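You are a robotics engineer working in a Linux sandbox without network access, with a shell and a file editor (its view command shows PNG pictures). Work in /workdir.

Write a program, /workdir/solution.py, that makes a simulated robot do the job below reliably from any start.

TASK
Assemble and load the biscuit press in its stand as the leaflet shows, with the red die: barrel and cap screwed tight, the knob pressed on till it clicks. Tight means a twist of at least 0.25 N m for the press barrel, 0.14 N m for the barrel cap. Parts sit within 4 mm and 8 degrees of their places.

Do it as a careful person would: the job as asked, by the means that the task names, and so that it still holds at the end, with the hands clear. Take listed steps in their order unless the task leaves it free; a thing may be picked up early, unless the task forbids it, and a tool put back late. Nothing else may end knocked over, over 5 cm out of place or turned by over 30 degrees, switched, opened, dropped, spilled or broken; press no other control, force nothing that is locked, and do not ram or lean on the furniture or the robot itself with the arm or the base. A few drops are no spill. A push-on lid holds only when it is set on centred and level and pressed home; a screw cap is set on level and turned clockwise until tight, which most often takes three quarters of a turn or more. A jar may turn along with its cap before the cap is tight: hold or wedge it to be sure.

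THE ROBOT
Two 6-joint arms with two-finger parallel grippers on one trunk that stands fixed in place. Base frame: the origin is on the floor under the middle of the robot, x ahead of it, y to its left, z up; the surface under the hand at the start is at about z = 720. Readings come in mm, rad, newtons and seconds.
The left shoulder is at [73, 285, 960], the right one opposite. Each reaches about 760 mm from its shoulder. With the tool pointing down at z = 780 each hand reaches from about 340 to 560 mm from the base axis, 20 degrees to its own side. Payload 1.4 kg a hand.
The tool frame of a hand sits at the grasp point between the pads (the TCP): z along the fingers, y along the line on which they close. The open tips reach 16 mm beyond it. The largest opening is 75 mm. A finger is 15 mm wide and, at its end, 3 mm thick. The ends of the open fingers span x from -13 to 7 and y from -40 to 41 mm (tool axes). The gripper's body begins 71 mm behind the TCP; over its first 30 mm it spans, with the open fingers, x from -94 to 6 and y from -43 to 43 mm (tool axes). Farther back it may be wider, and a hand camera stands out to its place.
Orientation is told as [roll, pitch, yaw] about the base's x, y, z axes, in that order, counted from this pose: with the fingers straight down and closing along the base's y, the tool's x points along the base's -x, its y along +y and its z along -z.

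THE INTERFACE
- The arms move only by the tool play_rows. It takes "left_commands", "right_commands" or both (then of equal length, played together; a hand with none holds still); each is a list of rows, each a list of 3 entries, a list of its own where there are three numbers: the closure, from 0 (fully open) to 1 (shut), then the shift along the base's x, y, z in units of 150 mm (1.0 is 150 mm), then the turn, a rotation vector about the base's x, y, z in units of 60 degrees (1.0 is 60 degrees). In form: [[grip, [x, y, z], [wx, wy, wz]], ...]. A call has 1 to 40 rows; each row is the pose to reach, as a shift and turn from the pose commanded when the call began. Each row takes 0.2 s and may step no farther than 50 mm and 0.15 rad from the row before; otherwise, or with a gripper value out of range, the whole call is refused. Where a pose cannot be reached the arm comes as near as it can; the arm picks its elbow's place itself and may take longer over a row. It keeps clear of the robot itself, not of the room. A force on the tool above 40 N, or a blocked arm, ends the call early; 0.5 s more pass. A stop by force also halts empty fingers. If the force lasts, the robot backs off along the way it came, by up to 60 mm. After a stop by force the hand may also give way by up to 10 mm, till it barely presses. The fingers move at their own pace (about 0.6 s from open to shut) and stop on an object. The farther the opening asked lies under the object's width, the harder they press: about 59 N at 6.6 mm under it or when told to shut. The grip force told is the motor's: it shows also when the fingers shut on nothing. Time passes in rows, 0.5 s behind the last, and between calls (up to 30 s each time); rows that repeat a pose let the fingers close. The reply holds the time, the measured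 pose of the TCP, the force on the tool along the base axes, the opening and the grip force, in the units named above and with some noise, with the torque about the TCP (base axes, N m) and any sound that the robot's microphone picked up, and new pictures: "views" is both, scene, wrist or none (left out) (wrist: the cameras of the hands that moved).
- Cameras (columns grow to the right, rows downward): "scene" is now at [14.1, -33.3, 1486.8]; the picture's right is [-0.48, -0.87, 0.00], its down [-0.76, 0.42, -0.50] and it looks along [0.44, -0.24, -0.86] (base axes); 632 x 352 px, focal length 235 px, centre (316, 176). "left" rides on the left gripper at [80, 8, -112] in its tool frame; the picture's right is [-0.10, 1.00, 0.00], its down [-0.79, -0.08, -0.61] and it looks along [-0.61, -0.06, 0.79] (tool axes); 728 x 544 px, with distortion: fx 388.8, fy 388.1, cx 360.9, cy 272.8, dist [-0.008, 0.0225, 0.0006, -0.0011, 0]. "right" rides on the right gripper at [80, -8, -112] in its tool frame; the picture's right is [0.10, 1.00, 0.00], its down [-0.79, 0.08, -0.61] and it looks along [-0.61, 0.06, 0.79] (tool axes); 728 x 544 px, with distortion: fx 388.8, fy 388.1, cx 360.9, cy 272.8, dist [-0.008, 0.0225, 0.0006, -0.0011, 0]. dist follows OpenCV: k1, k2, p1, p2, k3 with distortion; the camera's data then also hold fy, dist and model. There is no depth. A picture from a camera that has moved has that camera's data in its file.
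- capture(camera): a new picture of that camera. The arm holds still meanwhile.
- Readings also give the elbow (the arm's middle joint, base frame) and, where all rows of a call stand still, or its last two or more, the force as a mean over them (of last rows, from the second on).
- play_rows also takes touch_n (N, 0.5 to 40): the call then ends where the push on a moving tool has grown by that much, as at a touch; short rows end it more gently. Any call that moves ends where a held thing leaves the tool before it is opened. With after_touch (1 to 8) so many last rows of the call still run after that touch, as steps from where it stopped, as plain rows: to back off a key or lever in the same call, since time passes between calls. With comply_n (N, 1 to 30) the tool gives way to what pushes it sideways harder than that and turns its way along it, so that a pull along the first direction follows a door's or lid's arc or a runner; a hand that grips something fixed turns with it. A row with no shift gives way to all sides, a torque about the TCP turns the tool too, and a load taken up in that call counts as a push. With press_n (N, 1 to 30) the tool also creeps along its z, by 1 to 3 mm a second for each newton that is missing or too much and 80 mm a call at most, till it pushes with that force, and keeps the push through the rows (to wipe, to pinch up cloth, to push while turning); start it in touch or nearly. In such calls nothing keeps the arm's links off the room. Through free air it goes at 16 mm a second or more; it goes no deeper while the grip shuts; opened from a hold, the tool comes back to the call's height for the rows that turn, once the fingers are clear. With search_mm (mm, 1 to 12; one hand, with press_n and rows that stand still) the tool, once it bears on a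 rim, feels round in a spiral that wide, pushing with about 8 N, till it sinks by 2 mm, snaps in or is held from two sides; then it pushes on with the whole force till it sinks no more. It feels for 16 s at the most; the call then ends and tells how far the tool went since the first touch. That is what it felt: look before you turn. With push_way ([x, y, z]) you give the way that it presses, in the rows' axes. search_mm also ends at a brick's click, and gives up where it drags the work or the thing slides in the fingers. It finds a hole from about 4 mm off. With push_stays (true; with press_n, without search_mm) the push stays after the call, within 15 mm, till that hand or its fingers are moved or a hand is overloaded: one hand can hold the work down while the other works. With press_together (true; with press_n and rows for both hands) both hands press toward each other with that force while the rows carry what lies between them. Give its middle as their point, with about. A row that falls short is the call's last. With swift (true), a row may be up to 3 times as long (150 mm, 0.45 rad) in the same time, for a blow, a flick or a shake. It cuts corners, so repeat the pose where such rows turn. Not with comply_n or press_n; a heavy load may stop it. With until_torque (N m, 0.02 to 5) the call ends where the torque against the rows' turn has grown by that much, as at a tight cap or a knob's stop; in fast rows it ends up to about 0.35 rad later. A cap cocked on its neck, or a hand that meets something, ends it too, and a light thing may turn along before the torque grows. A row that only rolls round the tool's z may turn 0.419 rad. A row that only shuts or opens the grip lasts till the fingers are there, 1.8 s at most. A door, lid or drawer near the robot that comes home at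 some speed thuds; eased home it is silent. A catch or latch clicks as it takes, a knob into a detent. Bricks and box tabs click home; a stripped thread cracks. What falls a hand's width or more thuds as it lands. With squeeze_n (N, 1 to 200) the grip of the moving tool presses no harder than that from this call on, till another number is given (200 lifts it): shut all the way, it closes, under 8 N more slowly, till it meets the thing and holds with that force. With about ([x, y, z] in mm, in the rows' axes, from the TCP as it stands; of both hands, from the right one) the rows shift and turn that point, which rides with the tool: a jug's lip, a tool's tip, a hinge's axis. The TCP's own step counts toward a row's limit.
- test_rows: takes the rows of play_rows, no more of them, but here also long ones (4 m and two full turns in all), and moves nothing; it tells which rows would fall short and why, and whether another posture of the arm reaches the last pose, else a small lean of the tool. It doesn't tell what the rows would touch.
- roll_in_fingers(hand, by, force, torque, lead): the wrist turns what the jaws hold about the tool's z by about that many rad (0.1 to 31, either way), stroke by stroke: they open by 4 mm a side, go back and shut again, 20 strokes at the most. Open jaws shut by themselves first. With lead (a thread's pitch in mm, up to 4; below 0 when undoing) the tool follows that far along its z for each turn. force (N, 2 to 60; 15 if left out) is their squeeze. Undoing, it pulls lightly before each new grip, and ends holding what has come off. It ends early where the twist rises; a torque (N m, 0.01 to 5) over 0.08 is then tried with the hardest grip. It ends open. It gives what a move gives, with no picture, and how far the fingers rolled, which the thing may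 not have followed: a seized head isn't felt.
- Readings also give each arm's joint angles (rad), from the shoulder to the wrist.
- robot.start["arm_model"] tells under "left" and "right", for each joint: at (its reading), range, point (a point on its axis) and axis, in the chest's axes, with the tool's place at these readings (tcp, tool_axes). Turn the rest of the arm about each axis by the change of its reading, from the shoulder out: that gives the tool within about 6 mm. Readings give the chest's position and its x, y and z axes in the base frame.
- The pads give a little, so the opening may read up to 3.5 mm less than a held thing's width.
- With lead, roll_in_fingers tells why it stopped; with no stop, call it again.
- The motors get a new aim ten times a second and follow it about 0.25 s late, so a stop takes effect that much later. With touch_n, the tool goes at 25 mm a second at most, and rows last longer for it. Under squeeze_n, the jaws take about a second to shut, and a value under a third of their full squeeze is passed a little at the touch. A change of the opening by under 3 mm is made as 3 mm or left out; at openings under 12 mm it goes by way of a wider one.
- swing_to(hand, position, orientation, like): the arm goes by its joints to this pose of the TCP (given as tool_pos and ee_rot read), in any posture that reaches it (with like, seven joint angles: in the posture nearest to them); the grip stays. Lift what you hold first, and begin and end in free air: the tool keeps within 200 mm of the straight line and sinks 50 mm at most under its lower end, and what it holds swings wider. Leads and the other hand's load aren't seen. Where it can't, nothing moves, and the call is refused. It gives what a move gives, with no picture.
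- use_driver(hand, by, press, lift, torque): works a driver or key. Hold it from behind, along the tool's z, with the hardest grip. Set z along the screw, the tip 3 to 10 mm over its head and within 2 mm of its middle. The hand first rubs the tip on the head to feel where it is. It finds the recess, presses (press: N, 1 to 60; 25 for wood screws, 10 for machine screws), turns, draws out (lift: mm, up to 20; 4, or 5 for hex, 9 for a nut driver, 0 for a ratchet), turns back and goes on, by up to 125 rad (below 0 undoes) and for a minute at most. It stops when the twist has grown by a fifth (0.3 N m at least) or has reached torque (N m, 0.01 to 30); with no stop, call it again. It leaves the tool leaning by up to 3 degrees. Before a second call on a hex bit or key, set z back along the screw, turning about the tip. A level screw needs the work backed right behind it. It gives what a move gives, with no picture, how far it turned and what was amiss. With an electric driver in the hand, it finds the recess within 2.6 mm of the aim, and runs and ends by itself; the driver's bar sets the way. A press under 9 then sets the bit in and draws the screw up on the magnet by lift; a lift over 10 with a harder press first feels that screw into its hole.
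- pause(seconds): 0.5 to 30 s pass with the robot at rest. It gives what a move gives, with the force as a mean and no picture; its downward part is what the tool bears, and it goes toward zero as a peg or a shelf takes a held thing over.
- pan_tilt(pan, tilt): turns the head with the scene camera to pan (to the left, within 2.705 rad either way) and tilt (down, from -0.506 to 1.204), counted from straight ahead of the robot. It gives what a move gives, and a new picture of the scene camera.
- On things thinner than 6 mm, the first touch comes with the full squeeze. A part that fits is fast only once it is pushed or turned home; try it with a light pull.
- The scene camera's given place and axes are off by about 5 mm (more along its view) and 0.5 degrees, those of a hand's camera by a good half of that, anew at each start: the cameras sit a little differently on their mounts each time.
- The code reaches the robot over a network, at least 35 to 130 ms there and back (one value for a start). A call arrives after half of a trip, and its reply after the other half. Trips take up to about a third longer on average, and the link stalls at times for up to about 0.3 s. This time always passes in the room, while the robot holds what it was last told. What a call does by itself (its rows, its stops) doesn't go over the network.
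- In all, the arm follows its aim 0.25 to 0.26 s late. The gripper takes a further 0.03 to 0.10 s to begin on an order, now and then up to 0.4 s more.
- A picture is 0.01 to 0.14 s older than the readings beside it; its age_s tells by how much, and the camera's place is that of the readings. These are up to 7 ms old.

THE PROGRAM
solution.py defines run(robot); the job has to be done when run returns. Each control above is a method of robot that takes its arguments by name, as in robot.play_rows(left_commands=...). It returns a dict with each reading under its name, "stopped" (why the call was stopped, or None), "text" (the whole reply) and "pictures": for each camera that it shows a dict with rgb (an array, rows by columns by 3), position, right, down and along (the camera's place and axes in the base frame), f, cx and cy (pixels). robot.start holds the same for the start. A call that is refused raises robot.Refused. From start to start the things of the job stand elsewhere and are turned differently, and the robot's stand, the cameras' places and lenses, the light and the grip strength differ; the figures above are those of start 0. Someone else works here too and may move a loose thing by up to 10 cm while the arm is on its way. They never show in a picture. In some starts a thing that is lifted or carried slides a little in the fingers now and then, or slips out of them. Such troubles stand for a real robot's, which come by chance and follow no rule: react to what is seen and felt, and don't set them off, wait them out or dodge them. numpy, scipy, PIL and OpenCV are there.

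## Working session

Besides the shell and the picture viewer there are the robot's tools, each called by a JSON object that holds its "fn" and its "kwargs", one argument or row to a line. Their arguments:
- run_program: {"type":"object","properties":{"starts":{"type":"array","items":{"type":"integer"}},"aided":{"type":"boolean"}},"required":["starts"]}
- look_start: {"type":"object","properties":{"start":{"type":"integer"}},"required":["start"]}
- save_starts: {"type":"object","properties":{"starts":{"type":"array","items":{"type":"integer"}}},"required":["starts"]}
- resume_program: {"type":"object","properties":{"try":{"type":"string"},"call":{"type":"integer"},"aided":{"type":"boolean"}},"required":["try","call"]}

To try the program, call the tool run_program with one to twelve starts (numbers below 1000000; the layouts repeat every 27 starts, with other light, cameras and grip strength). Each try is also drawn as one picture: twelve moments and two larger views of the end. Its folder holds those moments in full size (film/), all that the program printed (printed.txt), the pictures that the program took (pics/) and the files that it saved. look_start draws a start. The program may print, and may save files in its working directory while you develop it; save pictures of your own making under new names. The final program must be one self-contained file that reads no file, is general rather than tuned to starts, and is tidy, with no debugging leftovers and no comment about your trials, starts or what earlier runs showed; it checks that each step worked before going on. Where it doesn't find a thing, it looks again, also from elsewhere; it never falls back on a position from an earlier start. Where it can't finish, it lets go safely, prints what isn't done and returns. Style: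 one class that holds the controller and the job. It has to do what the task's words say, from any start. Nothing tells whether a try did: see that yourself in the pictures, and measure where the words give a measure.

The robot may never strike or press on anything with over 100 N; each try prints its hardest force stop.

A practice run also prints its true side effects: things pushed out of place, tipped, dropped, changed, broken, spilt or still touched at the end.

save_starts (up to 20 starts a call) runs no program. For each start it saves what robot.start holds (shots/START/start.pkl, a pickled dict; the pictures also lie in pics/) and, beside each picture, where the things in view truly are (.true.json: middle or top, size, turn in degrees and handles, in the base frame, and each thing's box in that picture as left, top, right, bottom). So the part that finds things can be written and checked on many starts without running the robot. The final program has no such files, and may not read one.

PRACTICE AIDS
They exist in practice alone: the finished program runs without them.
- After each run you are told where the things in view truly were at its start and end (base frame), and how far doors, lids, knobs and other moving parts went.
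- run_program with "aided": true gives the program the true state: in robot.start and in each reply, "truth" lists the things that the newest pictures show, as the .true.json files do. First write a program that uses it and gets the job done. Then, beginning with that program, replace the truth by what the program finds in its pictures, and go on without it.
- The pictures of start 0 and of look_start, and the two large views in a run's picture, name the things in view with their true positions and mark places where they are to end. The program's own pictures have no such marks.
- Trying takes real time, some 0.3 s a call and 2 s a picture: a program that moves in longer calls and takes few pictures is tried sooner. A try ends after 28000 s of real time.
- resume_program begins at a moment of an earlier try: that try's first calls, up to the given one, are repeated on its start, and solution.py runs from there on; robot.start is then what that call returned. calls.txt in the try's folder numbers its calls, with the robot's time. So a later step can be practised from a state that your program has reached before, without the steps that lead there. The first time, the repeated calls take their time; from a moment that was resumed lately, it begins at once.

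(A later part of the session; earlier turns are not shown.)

```bash
cd /workdir; cat dev/src/3_*.py dev/src/4_*.py
```

```text
# ---------------------------------------------------------------- pictures

def ramp(values, low, high):
    return np.clip((values - low) / (high - low), 0, 1)


def smooth(rgb):
    return cv2.GaussianBlur(np.float32(rgb), (0, 0), 0.7)


def gradients(view):
    image = smooth(view.rgb)
    return cv2.Sobel(image, -1, 1, 0, scale=1 / 8), cv2.Sobel(image, -1, 0, 1, scale=1 / 8)


def make_view(picture):
    """A picture with its lens and its colour classes (0 to 255); free marks the usable pixels."""
    red, green, blue = cv2.split(smooth(picture["rgb"]))
    bright = np.maximum(np.maximum(red, green), blue) + 10
    shade = bright / np.percentile(np.minimum(green, red), 92)
    tints = {"red": ramp((red - np.maximum(green, blue)) / bright, 0.25, 0.4),
             "green": ramp((green - np.maximum(red, blue)) / bright, 0.04, 0.14)}
    tints["yellow"] = ramp((np.minimum(red, green) - blue) / bright, 0.16, 0.26) * (1 - tints["red"])
    plain = 1 - np.maximum.reduce(list(tints.values()))
    tints.update(dark=ramp(shade, 0.62, 0.45) * plain, dim=ramp(shade, 0.9, 0.7),
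                 steel=ramp(shade, 0.08, 0.2) * plain, pale=ramp(shade, 0.6, 0.8))
    return Record(rgb=picture["rgb"], tints={name: np.uint8(255 * tint) for name, tint in tints.items()},
                  focal=np.float32([picture["f"], picture.get("fy", picture["f"])]),
                  centre=np.float32([picture["cx"], picture["cy"]]),
                  lens=np.float32(picture.get("dist", np.zeros(5))),
                  free=np.ones(red.shape, np.uint8), flow=None, ahead=None, seen={})


def camera_pose(picture):
    axes = np.array([picture["right"], picture["down"], picture["along"]], float).T
    return pose(picture["position"], Rotation.from_matrix(axes).as_rotvec())


def project(view, points):
    """Pixels of points in the camera's frame."""
    depth = np.maximum(points[..., 2], 1)
    x, y = points[..., 0] / depth, points[..., 1] / depth
    k1, k2, p1, p2, _ = view.lens
    r = np.minimum(x * x + y * y, 3)
    gain = 1 + r * (k1 + r * k2) + 2 * (p1 * y + p2 * x).clip(-0.01, 0.01)
    return np.stack([x * gain + p2 * r, y * gain + p1 * r], -1) * view.focal + view.centre


def sample(image, pixels):
    """Image values at an (m, n, 2) array of pixels; zero outside."""
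    return cv2.remap(image, np.float32(pixels).clip(-9, 9999), None, cv2.INTER_LINEAR)


def cover(view, free, points):
    """Clear the mask where a convex piece lies, given by its corners in the camera's frame."""
    if points[:, 2].min() > 5:
        corners = cv2.convexHull(project(view, points).round().astype(np.int32))
        cv2.fillConvexPoly(free, corners, 0)
        cv2.polylines(free, [corners], True, 0, 5)


def flow(view, blur):
    """Edge directions as doubled-angle vectors of about unit length, blurred."""
    if view.flow is None:
        dx, dy = gradients(view)
        xx, yy, xy = (cv2.transform(pair, np.full((1, 3), 1 / 3)) for pair in (dx * dx, dy * dy, dx * dy))
        weight = view.free / (xx + yy + 6 + cv2.GaussianBlur(xx + yy, (0, 0), 3))
        view.flow = np.float16(np.dstack([(xx - yy) * weight, 2 * xy * weight]))
    return cv2.GaussianBlur(np.float32(view.flow), (0, 0), blur)


def edges(shape, eye):
    """Edge points and tangents of a shape that it does not itself hide from the eye."""
    sides = []
    for r, z0, z1 in shape.walls:
        opening = np.arccos(r / max(r, np.hypot(eye[0], eye[1])))
        for angle in np.arctan2(eye[1], eye[0]) + np.array([opening, -opening]):
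            sides.append([(r * np.cos(angle), r * np.sin(angle), z) for z in (z0, z1)])
    points, tangents = (np.vstack(pair) for pair in zip((shape.points, shape.tangents), along(sides, 2)))
    shown = ~hidden(shape, points, eye)
    return points[shown], tangents[shown]


def concealed(points, others):
    """Which points of the camera's frame lie behind other things, given as (shape, pose)."""
    out = np.zeros(len(points), bool)
    for shape, frame in others:
        back = inv(frame)
        out |= hidden(shape, carry(back, points), back[:3, 3], -0.3)
    return out


def sight(view, shape, frame, others):
    """The edges of a shape at a pose (camera frame) that the picture can show."""
    points, tangents = edges(shape, inv(frame)[:3, 3])
    seen = carry(frame, points)
    pixels = project(view, seen)
    shown = (seen[:, 2] > 30) & (pixels > 3).all(1) & (pixels < np.array(view.free.shape[::-1]) - 4).all(1)
    free = sample(view.free, pixels[None])[0] > 0
    shown &= free if view.ahead is None else free | (seen @ view.ahead[:3] + view.ahead[3] > 0)
    shown[shown] = ~concealed(seen[shown], others)
    return points[shown], tangents[shown]


def image_normals(view, frame, points, tangents):
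    pixels = project(view, carry(frame, points))
    way = project(view, carry(frame, points + 0.1 * tangents)) - pixels
    return pixels, way[:, ::-1] * (-1, 1) / (norm(way, axis=1, keepdims=True) + 1e-9)


def thin(points, tangents, most):
    keep = np.linspace(0, len(points) - 1, min(most, len(points))).astype(int)
    return points[keep], tangents[keep]


def colour_votes(view, shape, frames, middle, free, others=()):
    """For poses near a middle one: the summed colour agreement of the tint points, and how many show."""
    agree, shown = np.zeros((2, len(frames)))
    eye = inv(middle)[:3, 3]
    for tint, points in shape.tints:
        if len(shape.walls):
            points = carry(spin(Z, np.arctan2(eye[1], eye[0])), points)
            points = points[(distance(shape, points) < 0) | ~hidden(shape, points, eye)]
        points = points[~concealed(carry(middle, points), others)]
        if len(points):
            pixels = project(view, carry(np.float32(frames), np.float32(points)))
            usable = sample(free, pixels)
            agree += (sample(view.tints[tint], pixels) * usable).sum(1) / 255
            shown += usable.sum(1)
    return agree, shown


def edge_votes(view, frames, middle, points, tangents, field, free):
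    """For poses near a middle one: the summed edge agreement of the points, and how many show."""
    x, y = image_normals(view, middle, points, tangents)[1].T
    pixels = project(view, carry(np.float32(frames), np.float32(points)))
    found, usable = sample(field, pixels), sample(free, pixels)
    return (found[..., 0] * usable) @ (x * x - y * y) + (found[..., 1] * usable) @ (2 * x * y), usable.sum(1)


def pixel_slopes(view, frame, points, normals):
    """How a small motion of the frame moves each point's pixel along its normal."""
    seen = carry(frame, points)
    pull = normals * view.focal / seen[:, 2:]
    pull = np.c_[pull, -(pull * seen[:, :2]).sum(1) / seen[:, 2]] @ frame[:3, :3]
    return np.c_[pull, np.cross(points, pull)]


def anneal(view, shape, guess, cov, others):
    """Coarse pose search: ever narrower random draws from the prior, kept by edges and colour.

    The wider the prior is in the picture, the more searches are made; each gives one pose.
    """
    points, tangents = thin(*sight(view, shape, guess, others), 110)
    if len(points) < 12:
        return
    root = np.linalg.cholesky(cov)
    slopes = pixel_slopes(view, guess, points, image_normals(view, guess, points, tangents)[1])
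    doubt = np.sqrt(((slopes @ root) ** 2).sum(1).mean())
    for _ in range(int(np.clip(doubt / 4, 1, 8))):
        best, width = np.zeros((1, 6)), 1.3
        while doubt * width > 1.2:
            count = int(np.clip(150 * doubt * width, 600, 6000))
            draws = np.vstack([best, CHANCE.choice(best, count) + width * CHANCE.standard_normal((count, 6))])
            frames = guess @ nudge(draws @ root.T)
            field = flow(view, 4 if doubt * width > 14 else 2.5 if doubt * width > 5 else 1.2)
            score = edge_votes(view, frames, frames[0], points, tangents, field, view.free)[0] / len(points)
            agree, shown = colour_votes(view, shape, frames, frames[0], view.free, others)
            score *= (agree + 2) / (shown + 2) * np.exp(-0.004 * (draws**2).sum(1))
            best, width = draws[np.argsort(-score)[:25]], width * 0.4
        yield guess @ nudge(root @ best[0])


def edge_offsets(contrast, pixels, normals, reach):
    """The three strongest edges across each pixel's normal: their offsets and weights."""
    steps = np.arange(-reach - 1, reach + 1.01, 0.5)
    line = pixels[:, None] + steps[:, None] * normals[:, None]
    dx, dy = (sample(image, line) for image in contrast)
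    x, y = normals[:, 0, None, None], normals[:, 1, None, None]
    across, aside = (np.sqrt((g**2).mean(2)) for g in (dx * x + dy * y, dy * x - dx * y))
    before, here, after = across[:, :-2], across[:, 1:-1], across[:, 2:]
    peak = (here > before) & (here >= after) & (here > 1.2) & (aside[:, 1:-1] < 0.5 * here + 0.3)
    offsets = steps[1:-1] + 0.25 * (before - after) / np.minimum(before - 2 * here + after, -1e-6)
    order = np.argsort(-here * peak, 1)[:, :3]
    return np.take_along_axis(offsets * peak, order, 1), np.take_along_axis(ramp(here, 0, 8) * peak, order, 1)


def refine(view, shape, frame, guess, cov, others):
    """Pull a pose onto the picture's edges, against a prior; None if too little of the shape shows."""
    prior, contrast = inv(cov), gradients(view)
    for reach, scale in ((4, 2), (3, 1.2), (2, 0.7)):
        points, tangents = sight(view, shape, frame, others)
        if len(points) < 16:
            return None
        pixels, normals = image_normals(view, frame, points, tangents)
        offsets, strengths = edge_offsets(contrast, pixels, normals, reach)
        slopes, rows = pixel_slopes(view, frame, points, normals), np.arange(len(points))
        for _ in range(4):
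            misses = offsets - ((project(view, carry(frame, points)) - pixels) * normals).sum(1)[:, None]
            weights = strengths / (1 + (misses / scale) ** 2) ** 2
            miss, weight = misses[rows, weights.argmax(1)], weights.max(1)
            information = prior + slopes.T @ (slopes * weight[:, None])
            pull = slopes.T @ (weight * miss) - prior @ twist(inv(guess) @ frame)
            frame = frame @ nudge(solve(information, pull))
    step = twist(inv(guess) @ frame)
    agree, shown = colour_votes(view, shape, frame[None], frame, view.free, others)
    allowed = np.maximum(1, 0.45 * view.focal[0] / carry(frame, points)[:, 2])
    matched = ((abs(misses) < allowed[:, None]) * ramp(strengths, 0, 0.3)).max(1)
    support = matched.mean() * (agree[0] + 3) / (shown[0] + 3)
    return Record(frame=frame, cov=inv(information), support=support, surprise=step @ prior @ step,
                  count=len(points), share=len(points) / len(edges(shape, inv(frame)[:3, 3])[0]))


def fit(view, shape, guess, cov, others=()):
    """The best fit of a shape to a picture from a prior pose (camera frame), or None."""
    results = [refine(view, shape, start, guess, cov, others) for start in anneal(view, shape, guess, cov, others)]
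    return max(filter(None, results), key=lambda result: result.support - result.surprise / 200, default=None)


def in_view(view, point, margin=90):
    """Whether a point of the camera's frame lies in or near the picture."""
    pixel = project(view, point)
    return point[2] > 40 and (pixel > -margin).all() and (pixel < np.array(view.free.shape[::-1]) + margin).all()


def shows(view, name):
    """Whether a picture has confirmed a thing."""
    return name in view.seen and view.seen[name].good


def shortlist(shape, views, masks, groups, tile=120.0, count=8):
    """The most promising distinct poses among groups of candidates (turn, positions), over all views."""
    sources = [(view, inv(view.eye), flow(view, 2.0), free) for view, free in zip(views, masks)]
    scores, poses = [np.zeros(0)], [np.zeros((0, 4, 4))]
    for turn, spots in groups:
        tiles = np.floor(spots[:, :2] / tile) @ (1, 1000)
        for key in np.unique(tiles):
            frames = pose(spots[tiles == key]) @ turn
            middle = pose(spots[tiles == key].mean(0)) @ turn
            usable = [source for source in sources if in_view(source[0], (source[1] @ middle)[:3, 3])]
            usable = sorted(usable, key=lambda source: norm((source[1] @ middle)[:3, 3]))[:4]
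            agree, shown = sum((np.array(colour_votes(view, shape, back @ frames, back @ middle, free))
                                for view, back, _, free in usable), np.zeros((2, len(frames))))
            colour = agree / (shown + 1)
            frames, colour = frames[colour > 0.45], colour[colour > 0.45]
            if len(frames):
                agree, shown = sum(np.array(edge_votes(
                    view, back @ frames, back @ middle, *thin(*edges(shape, inv(back @ middle)[:3, 3]), 60),
                    field, free)) for view, back, field, free in usable)
                score = agree / (shown + 40) * colour
                kept = np.argsort(score)[-40:]
                scores.append(score[kept])
                poses.append(frames[kept])
    poses, best = np.vstack(poses)[np.argsort(-np.concatenate(scores))], []
    while len(poses) and len(best) < count:
        best.append(poses[0])
        poses = poses[(norm(poses[:, :3, 3] - best[-1][:3, 3], axis=1) > 14)
                      | (poses[:, :3, 2] @ best[-1][:3, 2] < 0.7)]
    return best


def grid(*axes):
    return np.stack(np.meshgrid(*axes, indexing="ij"), -1).reshape(-1, len(axes))


# ---------------------------------------------------------------- the robot and its job

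LINK_DOUBT = [spread(2, 0.35 + 1.1 * axis) for axis in JOINT_AXES]
GOOD_SUPPORT = 0.35       # share of a model's edges that a picture must show to confirm a pose
FOUND_SUPPORT = 0.40      # the same for a thing that is searched for
SURE_SUPPORT = 0.55       # the same where one or two pictures have to do
SIGHT_LINE = np.array([-0.36, 0, 0.93])     # from a hand's camera past its fingertips
FLOOR_BONUS = 10.0        # well-known flat surfaces may be approached this much closer
PAD = np.array([-1.0, 0, 11])               # the spot of the finger pads that meets a part's axis
TIP = np.array([-1.0, 0, 16])
TIP_CORNERS = np.array([(5.5, 16.0), (-8.2, 15.0)]) - PAD[::2]
TOP_TILTS = np.arange(-60, 76, 7.5) * DEG
SIDE_TILTS = np.array([-135, -112, -90, -75, -60, -45, 45, 60, 75, 90, 112, 135, 180]) * DEG
GRASP_TURNS = np.arange(0, 360, 15) * DEG
BACK_OFF = 60.0
HOVER = 30.0
STROKE_STEP = 5 * DEG
RELAY_COST = 3.0          # for putting a part down on its way and taking it anew
AWKWARD = 14.0            # a plan that costs more is hardly feasible
LEEWAY = np.r_[4, 0, 5, np.array([15, 4, 15]) * DEG]        # how far off a makeshift grasp may be
ATTEMPTS = 30
PITCH = 3.0
ROLL = 48.0               # how far the lying barrel may roll by itself
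RAISED = 86.5             # height of the plunger in the barrel while the knob is pressed on
BRACE_PAD = np.array([-1.0, 0, 13])         # the spot of the pads that meets its rod meanwhile
BRACE_REACH = 740.0                         # from the shoulder
BRACE_TILTS = np.array([85, 81]) * DEG
RUN_UP = 8.0                                # before the fingertips meet what they push
LONGEST_PUSH = 140.0
PECKS = np.vstack([np.zeros((3, 3)), rings((1.0, 0), count=6)[[0, 3, 1, 4, 2, 5]], rings((2.0, 0), count=6)])
RUBS = (1.5, 2.5, 3.5)                      # radii of the circles in which a part feels for an opening
SHAKE = np.array([0.4, 0.7, -0.6, 0.6, 0.6, 0.6]) * DEG
SHAKE_FADE = np.array([1, -0.85, 0.7, -0.6, 0.5, -0.4, 0.3, -0.2, 0])

# The leaflet's steps. Heights are those of the part's foot over the foot of its base: where it
# could meet a rim (entries), where it is let go (release), where it then lies (rest) and where it
# ends (seat). On the part, the fingertips reach down to tip, and from the side they take it at one
# of its middles. Gripped with its squeeze (N), it is as wide as its width.
JOB = {
    "ring": Record(base="stand", entries=[28], release=15, rest=16, seat=16,
                   tip=13.5, middles=[12], squeeze=60, width=57),
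    "die": Record(base="ring", entries=[24.3], release=20.5, rest=5, seat=5,
                  tip=3.5, middles=[4.5], squeeze=20, width=46.5),
    "barrel": Record(base="ring", entries=[24.3], release=18, rest=20.5, seat=12.5,
                     tip=48, middles=[60, 30, 88], squeeze=60, width=52),
    "dough": Record(base="barrel", entries=[100], release=46, rest=0, seat=0,
                    tip=60, middles=[35], squeeze=3, width=36),
    "plunger": Record(base="barrel", entries=[100], release=70, rest=70, seat=70,
                      tip=46, middles=[40], squeeze=40, width=9),
    "cap": Record(base="barrel", entries=[120, 100], release=93, rest=95.5, seat=88,
                  tip=4, middles=[9.5], squeeze=40, width=57),
    "knob": Record(base="plunger", entries=[66.3], release=55, rest=54, seat=54,
                   tip=13, middles=[20], squeeze=60, width=34.5),
}
TIGHT = {"barrel": 0.25, "cap": 0.14}       # N m
TWIST_MARGIN = 0.22                         # N m, for the joints' friction in the readings
DROPPED = ("die", "dough")                  # the same either way up, and let go above their places


def grasps(name):
    """Tool poses in a part's frame. Rows: from above at each tilt, then from the side and below;
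    columns: turns about the part's axis."""
    part = JOB[name]
    drops = (np.c_[np.sin(TOP_TILTS), np.cos(TOP_TILTS)] @ TIP_CORNERS.T).max(1)
    tilts, heights = np.vstack([np.c_[TOP_TILTS, part.tip + drops], grid(SIDE_TILTS, part.middles)]).T
    tilted = slide(Z, heights) @ spin(Y, -tilts) @ FINGERS_DOWN @ pose(-PAD)
    return spin(Z, GRASP_TURNS) @ tilted[:, None]


def cheapest(hand, frame, holds, costs, spots):
    """The plan that takes a part at this pose with the cheapest of these grasps."""
    grasp = holds.reshape(-1, 4, 4)[costs.argmin()].copy()
    return Record(hand=hand, frame=frame, grasp=grasp, cost=costs.min(), spots=spots)


def parking(hand):
    return pose((275, 370 * SIDE[hand], 1005), Z * 0.3 * SIDE[hand]) @ FINGERS_DOWN


def open_width(name):
    return min(75, JOB[name].width + 25)


def precarious(name, frame):
    """Whether a short roll would take a part off the board from this pose in the board's frame."""
    ends = carry(frame, MODELS[name].centre[None]) + np.outer((-ROLL, ROLL), np.cross(frame[:3, 2], Z))
    return (abs(ends[:, :2]) > BOARD_HALF).any()


def grip_doubt(frame, shift, turn):
    """Covariance of a part at this pose in the tool: it can slide and turn between the pads."""
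    local = adjoint(inv(frame) @ pose(PAD))
    own = spread(0.01, (0.01, 0.01, 0.5 * turn))
    return local @ spread((shift, 0.4, shift), (0.6, turn, 0.6)) @ local.T + own


class BiscuitPress:
    """Sees, plans and moves, and with that does the job."""

    def __init__(self, robot):
        self.robot = robot
        self.reply = robot.start
        self.joints = {hand: backward(hand, self.reading(hand)) for hand in SIDE}
        self.play = dict.fromkeys(SIDE, 0.0)
        self.droop = {hand: np.zeros(6) for hand in SIDE}
        self.command = {hand: self.reading(hand) for hand in SIDE}
        self.opening = {hand: robot.start[hand + "_gripper_width"] for hand in SIDE}
        self.adrift = set()         # hands whose commanded pose is known only roughly
        self.lost = set()           # things that are not where they were last seen
        self.slack = 0.0            # how much closer than usual the hands may come to other things
        self.clicked = False        # whether the knob has been heard to click
        self.bracing = None         # the hand that lies on the cap
        self.sounds = []
        self.tried = []             # tool poses at which parts have been gone for or a hand was stopped
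        self.setbacks = 0           # stops since a part was last taken
        self.origin = None          # where that part lay
        self.blocked = []           # places at which a part could not be put down
        self.home = None            # where the stand and the board were before they were pushed
        self.phantoms = {name: [] for name in MODELS}       # poses at which things did not prove to be
        self.misses = dict.fromkeys(MODELS, 0)      # pictures in a row that lacked a loose thing
        links = [*range(6), "tool", "jitter", "camera"]
        names = [*product(SIDE, links), "scene", *MODELS]
        self.slots = {name: slice(6 * i, 6 * i + 6) for i, name in enumerate(names)}
        self.cov = np.zeros((6 * len(names), 6 * len(names)))
        self.frames, self.parents = {}, {}
        for hand in SIDE:
            for j in range(6):
                self.believe((hand, j), pose(), LINK_DOUBT[j])
            self.believe((hand, "tool"), pose(), spread(0.7, 0.2))
            self.believe((hand, "jitter"), pose(), spread(0.2, 0.04))
            mount = inv(self.reading(hand)) @ camera_pose(robot.start["pictures"][hand])
            self.believe((hand, "camera"), mount, spread((2, 2, 4), 0.2), hand)

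    # ------------------------------------------------------------ the filter

    def believe(self, name, frame, cov, parent=None):
        """Start a frame afresh at this pose in its parent."""
        slot = self.slots[name]
        self.frames[name], self.parents[name] = frame, parent
        self.lost.discard(name)
        self.misses[name] = 0
        self.cov[slot, :] = self.cov[:, slot] = 0
        self.cov[slot, slot] = cov

    def loosen(self, name, cov):
        self.cov[self.slots[name], self.slots[name]] += cov

    def attach(self, name, parent, cov):
        """Let a thing ride with another parent from where it is now."""
        self.believe(name, inv(self.world(parent)) @ self.world(name), cov, parent)

    def things(self):
        """The things whose places are known."""
        known = self.frames.keys() - self.lost
        return [name for name in MODELS if name in known and self.parents[name] in (None, *SIDE, *known)]

    def held(self, hand):
        return next((name for name in self.things() if self.parents[name] == hand), None)

    def true_arm(self, hand, joints):
        """Bent joint angles, joint frames and tool pose of the real arm at these readings."""
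        bent = joints + sag(hand, joints)
        bent[..., 0] += self.play[hand]
        frames = joint_frames(hand, bent, [self.frames[hand, j] for j in range(6)])
        return bent, frames, frames[-1] @ TOOL @ self.frames[hand, "tool"] @ self.frames[hand, "jitter"]

    def aim(self, hand, tool):
        """The joint readings at which the real tool has this pose."""
        joints = backward(hand, tool)
        for _ in range(3):
            joints = backward(hand, tool @ inv(self.true_arm(hand, joints)[2]) @ forward(hand, joints))
        return joints

    def chain(self, name):
        """The world pose of a frame or hand, and the filter's frames it hangs on with theirs."""
        if name in SIDE:
            bent, frames, tool = self.true_arm(name, self.joints[name])
            links = [((name, j), frames[j] @ spin(JOINT_AXES[j], -bent[j] - JOINT_ZEROS[j])) for j in range(6)]
            return tool, links + [((name, "tool"), tool), ((name, "jitter"), tool)]
        base, links = self.chain(self.parents[name]) if self.parents[name] else (pose(), [])
        frame = base @ self.frames[name]
        return frame, links + [(name, frame)]

    def world(self, name):
        return self.chain(name)[0]

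    def relative(self, camera, name):
        """A thing's pose in a camera's frame, and how it changes with the filter's state."""
        (eye, eye_links), (frame, links) = self.chain(camera), self.chain(name)
        slope = np.zeros((6, len(self.cov)))
        for sign, group in ((1, links), (-1, eye_links)):
            for link, link_frame in group:
                slope[:, self.slots[link]] += sign * adjoint(inv(frame) @ link_frame)
        return inv(eye) @ frame, slope

    def measure(self, view, name, shape=None):
        """Fit a thing in the newest picture; a convincing fit corrects all that it depends on."""
        shape = shape or MODELS[name]
        if name == "dough" and self.parents[name] in SIDE:
            shape = squeezed(shape, self.frames[name][1, :3], self.reply[self.parents[name] + "_gripper_width"] + 0.5)
        guess, slope = self.relative(view.camera, name)
        cov = slope @ self.cov @ slope.T + spread(0.12, 0.12 / shape.size / DEG)
        result = fit(view, shape, guess, cov, self.occluders(view.camera, name))
        if result is None:
            return None
        result.good = result.support > GOOD_SUPPORT and result.surprise < 40
        if result.good:
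            gain = self.cov @ solve(cov, slope).T
            for _ in range(2):
                step = gain @ twist(inv(self.relative(view.camera, name)[0]) @ result.frame)
                for link, frame in self.frames.items():
                    self.frames[link] = frame @ nudge(step[self.slots[link]])
            self.cov -= gain @ (cov - result.cov) @ gain.T
            self.cov = (self.cov + self.cov.T) / 2
        view.seen[name] = result
        return result

    def occluders(self, camera, name):
        """The other things and the other hand, with their poses in the frame of a hand's camera."""
        solids = [(MODELS[other], self.world(other)) for other in self.things() if other not in (name, "board")]
        other, back = other_hand(camera[0]), inv(self.world(camera))
        solids.append((hand_model(round(self.reply[other + "_gripper_width"])), self.world(other)))
        return [(shape, back @ frame) for shape, frame in solids if name not in SIDE]

    def study(self, hand, picture, fingers=False):
        """Take a hand camera's picture into the filter."""
        view = make_view(picture)
        view.camera = (hand, "camera")
        width = self.reply[hand + "_gripper_width"]
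        swing = adjoint(inv(self.world(hand)) @ pose(shoulder(hand)))[:, 5] * 0.6 * SHOULDER_PLAY
        jitter = spread(0.4, 0.15) if self.held(hand) else spread(0.2, 0.04)
        jitter += spread(10, 1.2) * stretch(self.joints[hand]) ** 4
        self.believe((hand, "jitter"), pose(), jitter + np.outer(swing, swing))
        if fingers:
            self.measure(view, hand, finger_model(width))
        mount = self.frames[hand, "camera"]
        for piece in finger_hulls(width):
            cover(view, view.free, carry(inv(mount), piece))
        view.ahead, view.flow = mount[0] - (0, 0, 0, 10), None
        for name in sorted(self.things(), key=lambda name: (name != "stand", name != "board")):
            if self.parents[name] not in SIDE or self.parents[name] == hand:
                result = self.measure(view, name)
                if result and self.parents[name] == "board" and (result.good or result.support < 0.2):
                    self.misses[name] = 0 if result.good else self.misses[name] + 1
        board, slope = self.relative(view.camera, "board")
        view.eye, view.doubt = inv(board), slope @ self.cov @ slope.T
        return view

    def reading(self, hand):
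        turn = Rotation.from_euler("xyz", self.reply[hand + "_ee_rot"]).as_rotvec()
        return pose(self.reply[hand + "_tool_pos"], turn) @ FINGERS_DOWN

    def note(self, reply):
        """Take in the robot's reply."""
        self.reply = reply
        if reply.get("heard"):
            self.sounds.append(reply["heard"])
        for hand in SIDE:
            joints = backward(hand, self.reading(hand))
            slack = self.play[hand] - 0.42 * (joints[0] - self.joints[hand][0])
            self.play[hand] = np.clip(slack, -SHOULDER_PLAY, SHOULDER_PLAY)
            self.joints[hand] = joints
        return reply
```

```bash
cd /workdir; cat dev/src/5_*.py dev/src/6_*.py
```

```text
    # ------------------------------------------------------------ finding things

    def find_board(self):
        """Find the board and the stand with the scene camera, turning the head until both show."""
        spots = grid(np.arange(250, 700, 12), np.arange(-400, 400, 12), [BOARD_TOP])
        groups = [(spin(Z, yaw * DEG), spots) for yaw in range(-170, -10, 4)]
        for pan, tilt in ((0, 1.05), (0.3, 0.95), (-0.3, 0.95), (0, 0.8)):
            picture = self.note(self.robot.pan_tilt(pan=pan, tilt=tilt))["pictures"]["scene"]
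            view = make_view(picture)
            view.eye = camera_pose(picture)
            cov = spread((10, 10, 6), (0.6, 0.6, 2.5))
            fits = [fit(view, MODELS["board"], inv(view.eye) @ frame, cov)
                    for frame in shortlist(MODELS["board"], [view], [view.free], groups, 1000.0)]
            best = max(filter(None, fits), key=lambda result: result.support, default=None)
            if best is None or best.support < GOOD_SUPPORT:
                continue
            self.believe("board", level(view.eye @ best.frame, BOARD_TOP), spread((8, 8, 0.01), (0.001, 0.001, 1)))
            view.eye, view.doubt = inv(best.frame), best.cov
            if self.find("stand", [view]):
                return
        raise RuntimeError("the board with the stand on it was not found")

    def ground(self, spots, name=None):
        """Height of the table, the board or the stand's base under spots of the board's frame."""
        height = np.where((abs(spots[:, :2]) < BOARD_HALF).all(1), 0.0, TABLE_TOP - BOARD_TOP)
        if name != "stand" and "stand" in self.things():
            local = carry(inv(self.frames["stand"]), np.c_[spots[:, :2], np.zeros(len(spots))])
            height[(abs(local[:, :2]) < STAND_HALF).all(1)] = 16
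        return height

    def resting_groups(self, name, rest):
        """Candidate poses on the board, beside it and leaning over its edge, as (turn, positions)."""
        shape = MODELS[name]
        spots = grid(np.arange(-430, 420, 5.0), np.arange(-195, 240, 5.0), [0])
        ground = self.ground(spots, name)
        keyed = np.arange(0, 180, 15 if name == "ring" else 8) if shape.planes else [0]
        for yaw in keyed if rest % 180 == 0 else range(0, 360, 12):
            turn = spin(Z, yaw * DEG) @ spin(Y, rest * DEG) @ pose(-shape.centre)
            yield turn, spots + np.outer(ground - carry(turn, shape.skin)[:, 2].min(), Z)
            for outward in (X, -X, Y, -Y) if name != "stand" else ():
                beyond = spots @ outward - abs(outward[:2]) @ BOARD_HALF
                tipped = spin(np.cross(Z, outward), (10 if rest % 180 else 20) * DEG) @ turn
                height = TABLE_TOP - BOARD_TOP - carry(tipped, shape.skin)[:, 2].min()
                yield tipped, spots[(beyond > -4) & (beyond < 28)] + height * Z

    def resting_doubt(self, name, frame, shift, yaw):
        """Covariance of a thing at rest: free to slide and turn, and to tip unless it lies flat."""
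        shape = MODELS[name]
        skin, centre = carry(frame, shape.skin), carry(frame, shape.centre[None])
        gaps = skin[:, 2].min() - self.ground((skin + centre) / 2, name)
        flat = abs(gaps).max() < 1.5 and abs(lean(frame) / DEG - shape.rests).min() < 3.6
        rise, tip = (3, 7) if not flat and name != "stand" else (0.2, 0.15) if abs(frame[2, 2]) > 0.9 else (0.5, 1)
        local = adjoint(inv(frame) @ pose(centre[0]))
        return local @ spread((shift, shift, rise), (tip, tip, yaw)) @ local.T

    def verify(self, name, frame, views):
        """Refine a candidate pose over the views, nearest first; gives its support and the pose."""
        others = [(MODELS[other], inv(self.world("board")) @ self.world(other))
                  for other in self.things() if other not in (name, "board") and self.parents[other] not in SIDE]
        views = [view for view in views if in_view(view, carry(inv(view.eye) @ frame, MODELS[name].centre[None])[0], 0)]
        cov, support, evidence = self.resting_doubt(name, frame, 4, 6), 0.0, 25.0
        for view in sorted(views, key=lambda view: norm(view.eye[:3, 3] - frame[:3, 3]))[:5]:
            back, local = inv(view.eye), adjoint(inv(frame))
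            doubt = cov + 2 * local @ view.doubt @ local.T + spread(0.5, 0.5)
            result = fit(view, MODELS[name], back @ frame, doubt, [(shape, back @ at) for shape, at in others])
            if result:
                weight = result.count * ramp(result.share, 0.15, 0.45) * (300 / norm(result.frame[:3, 3])) ** 2
                support += weight * result.support * ramp(result.surprise, 60, 15)
                evidence += weight
            if result and result.support > GOOD_SUPPORT:
                gain = solve(doubt, cov).T
                frame = frame @ nudge(gain @ twist(inv(back @ frame) @ result.frame))
                cov = cov - gain @ (doubt - result.cov) @ gain.T
        centre = carry(frame, MODELS[name].centre[None])
        clash = any(distance(shape, carry(inv(at), centre))[0] < (0 if shape is MODELS["stand"] else 12)
                    for shape, at in others)
        return (0.0 if clash else support / evidence), frame

    def likeliest(self, name, candidates):
        """The best of (support, pose) pairs; a pose counts less off the board, upset, or where it proved wrong."""
        weighed = [(0.0, None)]
        for support, frame in candidates:
            centre = carry(frame, MODELS[name].centre[None])[0]
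            beyond = ramp((abs(centre[:2]) - BOARD_HALF).max(), 0, 25)
            upset = abs(lean(frame) / DEG - MODELS[name].rests[0]) > 35
            weighed.append((support * (1 - 0.12 * beyond - 0.12 * upset - 0.15 * self.doubted(name, frame)), frame))
        return max(weighed, key=lambda pair: pair[0])

    def doubted(self, name, frame):
        """Whether a thing has been believed at about this place of the board in vain."""
        return any(norm((frame - other)[:3, 3]) < 30 for other in self.phantoms[name])

    def disbelieve(self, name):
        self.phantoms[name].append(self.frames[name])
        self.lost.add(name)

    def find(self, name, views, needed=FOUND_SUPPORT):
        """Search these views for a loose thing, and take it into the filter if it is there."""
        shape, masks = MODELS[name], [view.free.copy() for view in views]
        for (view, free), other in product(zip(views, masks), self.things()):
            if other not in (name, "board", "stand") and self.parents[other] not in SIDE:
                frame = inv(self.world("board") @ view.eye) @ self.world(other)
                cover(view, free, carry(frame, MODELS[other].skin))
        best, found = 0.0, None
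        for rest in shape.rests:
            guesses = shortlist(shape, views, masks, self.resting_groups(name, rest))
            support, frame = self.likeliest(name, [self.verify(name, guess, views) for guess in guesses])
            if support > 0.6 * max(best, needed):
                best, found = max((best, found), (support, frame), self.likeliest(name, self.rivals(name, frame, views)),
                                  key=lambda pair: pair[0])
            if best > SURE_SUPPORT + 0.1:
                break
        if best > needed:
            self.believe(name, found, self.resting_doubt(name, found, 5, 5), "board")
        return best > needed

    def rivals(self, name, frame, views):
        """The lookalikes of a pose, as verify gives them."""
        return [self.verify(name, guess, views) for guess in frame @ MODELS[name].lookalikes]

    def mistaken(self, view, name):
        """Whether a lookalike of a loose thing's pose fits a picture better; it is then believed instead."""
        sight = (inv(self.frames[name]) @ view.eye)[:3, 3] - MODELS[name].centre
        if self.parents[name] != "board" or name == "barrel" and abs(sight[2]) > 0.9 * norm(sight):
            return False
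        own = self.verify(name, self.frames[name], [view])[0]
        support, frame = max(self.rivals(name, self.frames[name], [view]), key=lambda pair: pair[0], default=(0, None))
        if support > own + 0.05:
            self.believe(name, frame, self.resting_doubt(name, frame, 3, 3), "board")
        return support > own + 0.05

    def look(self, hand, fingers=False):
        reply = self.send(hand, self.command[hand][None], views="wrist")
        return self.study(hand, reply["pictures"][hand], fingers)

    def look_at(self, hand, target, reach=330, roll=0.0, fingers=False):
        """Look at a point from about this far off, with the hand rolled about this much."""
        swings, tilts, rolls, reaches = grid(np.array([-30, 0, 30]) * DEG, np.arange(0, 61, 10) * DEG,
                                             roll + np.array([-40, 0, 40]) * DEG, reach * np.r_[0.8, 1, 1.3, 1.7]).T
        heading = np.arctan2(*(target - shoulder(hand))[1::-1])
        tools = (pose(target) @ spin(Z, heading + swings) @ spin(Y, -tilts) @ spin(Z, rolls) @ FINGERS_DOWN
                 @ pose(-self.frames[hand, "camera"][:3, 3] - np.outer(reaches, SIGHT_LINE)))
        cost = (self.strain(hand, tools, self.opening[hand], 35) + abs(swings) + abs(tilts - 10 * DEG)
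                + abs(rolls - roll) + 2 * abs(np.log(reaches / reach)))
        if not np.isfinite(cost.min()):
            return None
        self.travel(hand, tools[cost.argmin()])
        return self.look(hand, fingers)

    def sweep(self, hand, roll=0.0, across=-50.0):
        """Views of the half of the board on this hand's side."""
        self.park(other_hand(hand))
        spots = carry(self.world("board"), grid(-SIDE[hand] * np.r_[50, 190, 330], [across], [0]))
        return [view for spot in spots if (view := self.look_at(hand, spot, 360, roll))]

    def survey(self):
        """Calibrate both hands on the stand and find all the parts."""
        for hand in SIDE:
            self.park(hand)
        self.find_board()
        views = []
        for hand in SIDE:
            self.park(other_hand(hand))
            for roll in (0.6, -0.6):
                views.append(self.look_at(hand, self.world("stand")[:3, 3], 300, roll, fingers=True))
            views += self.sweep(hand)
        for name in MODELS:
            if name not in self.frames:
                self.find(name, list(filter(None, views)))
        return True

    def locate(self, name):
        """Find a thing anew: round its last place first, then all over the board; False if it is nowhere."""
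        last = self.world(name if name in self.frames else "board")[:3, 3] * (1, 1, 0) + BOARD_TOP * Z
        self.lost.add(name)
        for hand in SIDE:
            self.lift(hand, BOARD_TOP + 120 - self.world(hand)[2, 3])
        hand = min(SIDE, key=lambda hand: norm(self.world(hand)[:3, 3] - last))
        self.park(other_hand(hand))
        if name in JOB and norm((last - self.world("stand")[:3, 3])[:2]) < 60 and self.due(name):
            inside = self.parents.get(name) == "stand"
            if self.check_seat(hand, name, self.height(name) if inside else JOB[name].rest):
                return True
        views = [self.look_at(hand, last, 330, roll) for roll in (0.6, -0.6)]
        for needed, sweep in ((SURE_SUPPORT, None), (FOUND_SUPPORT + 0.05, (0, -50)),
                              (FOUND_SUPPORT, (0.6, 60)), (FOUND_SUPPORT - 0.07, (-0.6, -110))):
            if sweep:
                views += [view for hand in SIDE for view in self.sweep(hand, *sweep)]
            self.lost |= {other for other in self.things() if self.misses[other] > 1 and other != "stand"}
            if self.find(name, list(filter(None, views)), needed):
                return True
        self.frames.pop(name, None)
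        self.parents.pop(name, None)
        self.lost.discard(name)
        return False

    def refresh(self, *needed):
        """Find the needed things if they are lost; with free hands, also any other that has left its place."""
        for name in (*needed, *MODELS):
            gone = name in self.lost or name in self.frames and self.misses[name] > 1
            if name in needed and name not in self.things() or gone and not any(map(self.held, SIDE)):
                if not self.locate(name) and name in needed:
                    raise RuntimeError(f"the {name} was not found")

    # ------------------------------------------------------------ moving

    def clearance(self, hand, joints, width, beside, ignore=()):
        """For each posture: the least gap between the hand, its load and its forearm, and anything else.

        beside gives the posture and the opening of the other hand.
        """
        _, frames, tools = self.true_arm(hand, joints)
        _, far_frames, far_tool = self.true_arm(other_hand(hand), beside[0])
        balls, load = hand_balls(width), self.held(hand)
        if load and load not in ignore:
            skin = carry(self.frames[load], MODELS[load].skin)
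            balls = np.vstack([balls, np.c_[skin, np.zeros(len(skin))]])
        points = np.concatenate([carry(tools, balls[:, :3]), forearm(frames)], 1)
        radii = np.r_[balls[:, 3], np.full(points.shape[1] - len(balls), 40)]
        gaps = eased((points[..., 2] - radii).min(1) - TABLE_TOP, FLOOR_BONUS)
        apart = norm(points[:, radii > 10, None] - forearm(far_frames), axis=-1).min(2) - radii[radii > 10]
        gaps = np.minimum(gaps, apart.min(1) - 60)
        solids = [(MODELS[name], self.world(name), FLOOR_BONUS if name == "board" else self.slack)
                  for name in self.things() if name not in ignore and self.parents[name] not in SIDE]
        solids.append((hand_model(round(beside[1])), far_tool, 0))
        if "board" in self.frames:
            room = self.home.board if self.home else self.world("board")
            solids.append((SURROUNDINGS, room, FLOOR_BONUS + self.slack))
        for shape, frame, bonus in solids:
            near = norm(tools[:, :3, 3] - frame[:3, 3], axis=1) < shape.size + 330
            local = carry(inv(frame), points[near])
            gaps[near] = np.minimum(gaps[near], eased((distance(shape, local) - radii).min(1), bonus))
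        near = points[..., 0].min(1) < 250
        read = carry(forward(hand, joints[near]), balls[:, :3])
        own = np.minimum(distance(TRUNK, read), distance(ARM_FOOT, read - shoulder(hand)))
        gaps[near] = np.minimum(gaps[near], (own - balls[:, 3]).min(1))
        return gaps

    def strain(self, hand, tools, width, wanted, ignore=(), beside=None):
        """Cost of tool poses: it grows near joint limits and obstacles, and is infinite beyond them.

        Poses near those that have been tried cost more. A loaded hand has less choice and may go closer.
        """
        beside = beside or (backward(other_hand(hand), parking(other_hand(hand))), 75)
        flat = tools.reshape(-1, 4, 4)
        cost = np.full(len(flat), np.inf)
        near = np.flatnonzero(joint_room(backward(hand, flat)) > -0.15)
        if len(near):
            joints, strict = self.aim(hand, flat[near]), 0.3 if self.held(hand) else 1.0
            room, gaps = joint_room(joints), self.clearance(hand, joints, width, beside, ignore)
            soft = ramp(room, 0.25, 0.03) + 2 * ramp(gaps, wanted, wanted / 4) + 14 * stretch(joints)
            soft += 3 * (room < 0.03) + 3 * (gaps < wanted / 4)
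            soft += sum(1.5 * ramp(pose_gap(flat[near], tool), 45, 10) for tool in self.tried)
            cost[near] = np.where((room > strict * 0.03) & (gaps > strict * wanted / 4), soft, np.inf)
        return cost.reshape(tools.shape[:-2])

    def rows(self, hand, tools):
        """Commanded poses in the form that the robot takes."""
        start, closure = self.command[hand], float(np.clip(1 - self.opening[hand] / 75, 0, 1))
        shifts, turns = (tools - start)[:, :3, 3] / 150, twist(tools @ inv(start))[:, 3:] / (60 * DEG)
        return {hand + "_commands": [[closure, shift, turn] for shift, turn in zip(shifts.tolist(), turns.tolist())]}

    def send(self, hand, tools, **options):
        """Play commanded poses. Falling short, or a stop that is no twist, raises InterruptedError."""
        tools = in_steps(self.command[hand], tools)
        for first in range(0, len(tools), 40):
            chunk = tools[first:first + 40]
            reply = self.note(self.robot.play_rows(**self.rows(hand, chunk), **options))
            self.command[hand] = chunk[-1]
            trouble = reply["stopped"] or next((key for key in reply if "out of reach" in key), None)
            if trouble:
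                self.command[hand] = self.reading(hand)
                self.adrift.add(hand)
                if "until_torque" not in options or "torque" not in trouble:
                    self.tried.append(self.world(hand))
                    self.setbacks += 1
                    raise InterruptedError(trouble)
                break
        return reply

    def follow(self, hand, route, pace=1.0):
        """Move through postures, easing in and out."""
        dense = between(route, 30)
        steps = twist(inv(forward(hand, dense[:-1])) @ forward(hand, dense[1:]))
        lengths = np.maximum(norm(steps[:, :3], axis=1) / 42, norm(steps[:, 3:], axis=1) / 0.135) / pace
        clock = np.r_[0, np.cumsum(lengths)]
        phase = np.linspace(0, 1, int(1.5 * clock[-1]) + 3)[1:]
        times = clock[-1] * phase**2 * (3 - 2 * phase)
        self.send(hand, forward(hand, np.stack([np.interp(times, clock, column) for column in dense.T], -1)))

    def raised(self, hand, joints, lift):
        """A posture that holds the tool higher, leaning it outward as far as the reach requires."""
        tool = forward(hand, joints)
        sideways = np.cross(spin(Z, joints[0])[:3, 0], Z)
        tools = pose(tool[:3, 3] + lift * Z) @ spin(sideways, np.arange(0, 41, 5) * DEG) @ pose(-tool[:3, 3]) @ tool
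        options = backward(hand, tools)
        fine = joint_room(options) > min(0.02, joint_room(joints) - 0.001)
        return options[fine.argmax()] if fine.any() else joints

    def lift(self, hand, height):
        """Raise the tool straight up."""
        if height > 0:
            start = backward(hand, self.command[hand])
            self.follow(hand, np.array([start, self.raised(hand, start, height)]), 0.4)

    def travel(self, hand, goal):
        """Go to a tool pose by the lowest route that stays clear of everything."""
        self.frames[hand, "jitter"] = pose()
        start, end = backward(hand, self.command[hand]), self.aim(hand, goal)
        rise = forward(hand, end)[2, 3] - self.command[hand][2, 3]
        width = max(self.reply[hand + "_gripper_width"], self.opening[hand])
        beside = self.joints[other_hand(hand)], self.reply[other_hand(hand) + "_gripper_width"]
        routes = []
        for lift, even in product((0, 15, 35, 60, 100, 150, 210), (0, 1)):
            route = np.array([start, self.raised(hand, start, lift + even * max(rise, 0)),
                              self.raised(hand, end, lift + even * max(-rise, 0)), end])
            path = between(route, 6, 30, 6)
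            gaps, spots = self.clearance(hand, path, width, beside), forward(hand, path)[:, :3, 3]
            allowed = [gaps[i] - 2 + 0.15 * norm(spots - spots[i], axis=1) for i in (0, -1)]
            routes.append(((np.minimum(np.minimum(*allowed), 25) - gaps).max(), route))
            if routes[-1][0] <= 0:
                break
        self.follow(hand, min(routes, key=lambda pair: pair[0])[1], 0.7 if self.held(hand) else 1.0)
        if hand in self.adrift:
            self.pin(hand)

    def pin(self, hand):
        """In free air, give the hand's pose outright, so that the commanded pose is known exactly."""
        tool = self.command[hand]
        angles = Rotation.from_matrix((tool @ FINGERS_DOWN)[:3, :3]).as_euler("xyz")
        try:
            self.note(self.robot.swing_to(hand=hand, position=tool[:3, 3].tolist(), orientation=angles.tolist(),
                                          like=self.reply[hand + "_joint angles"]))
            self.adrift.discard(hand)
        except self.robot.Refused:
            pass

    def steer(self, hand, tools, **options):
        """Move the real tool from the first of these poses through the rest, leading each joint by its friction."""
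        joints = self.aim(hand, tools)
        lead = JOINT_FRICTION * np.clip(np.diff(joints, axis=0) / (0.12 * DEG), -1, 1)
        return self.send(hand, forward(hand, joints[1:] + lead + self.droop[hand]), **options)

    def glide(self, hand, goal, step=8.0, **options):
        """Move the tool straight to a pose."""
        start = self.world(hand)
        move = twist(inv(start) @ goal)
        count = int(max(norm(move[:3]) / step, norm(move[3:]) / 0.08)) + 1
        self.steer(hand, start @ nudge(np.outer(np.arange(count + 1) / count, move)), **options)

    def settle(self, hand, goal, point, tolerance, tries=4):
        """Bring a point of the tool to rest where the goal pose has it, shaking off the joints' friction."""
        joints = self.aim(hand, goal)
        for _ in range(tries):
            self.send(hand, forward(hand, joints + self.droop[hand] + np.outer(SHAKE_FADE, SHAKE)))
            self.play[hand] *= 0.5
            self.droop[hand] = np.clip(self.droop[hand] + 0.6 * (joints - self.joints[hand]), -1.3 * DEG, 1.3 * DEG)
            miss = (carry(self.world(hand), point[None]) - carry(goal, point[None]))[0]
            if norm(miss * (1, 1, 0.4)) < tolerance:
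                return

    def bear(self, hand, goal=None, force=0.0, torque=0.0):
        """Press down (N) and twist clockwise (N m) at the pads, at a pose or wherever they are.

        The soft joints do so when their aim lies beyond them. False if the robot would not take that aim.
        """
        joints = self.joints[hand] if goal is None else self.aim(hand, goal)
        torques = jacobian(hand, joints, carry(forward(hand, joints), PAD[None])[0]) @ np.r_[-force * Z, -torque * Z]
        give = JOINT_GIVE if goal is None else JOINT_GIVE + JOINT_FLEX
        route = [backward(hand, self.command[hand]), joints + self.droop[hand] + torques * give]
        tools = forward(hand, between(route, 4)[[1, 2, 3, 4, 4, 4]])
        feasible = force < 5 or "short" not in self.robot.test_rows(**self.rows(hand, tools))["text"]
        if feasible:
            self.send(hand, tools)
        return feasible

    def plough(self, hand, tool, way, length):
        """Drive the fingertips this far from a pose against a resistance; gives how far they got.

        Each joint is led by the sum of its lags, which keeps the soft arm on its line.
        """
        lead, done = np.zeros(6), 0.0
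        for _ in range(80):
            joints = self.aim(hand, slide(way, done + 8) @ tool)
            self.send(hand, forward(hand, joints + lead)[None])
            lead += 0.6 * (joints - self.joints[hand])
            gone = carry(self.world(hand), TIP[None])[0] - carry(tool, TIP[None])[0]
            done = gone @ way
            if done > length or gone[2] > 5:
                break
        return done

    def grip(self, hand, opening, **options):
        self.opening[hand] = opening
        self.send(hand, self.command[hand][None], **options)

    def park(self, hand):
        if hand != self.bracing and norm((self.world(hand) - parking(hand))[:3, 3]) > 40:
            self.travel(hand, parking(hand))
```

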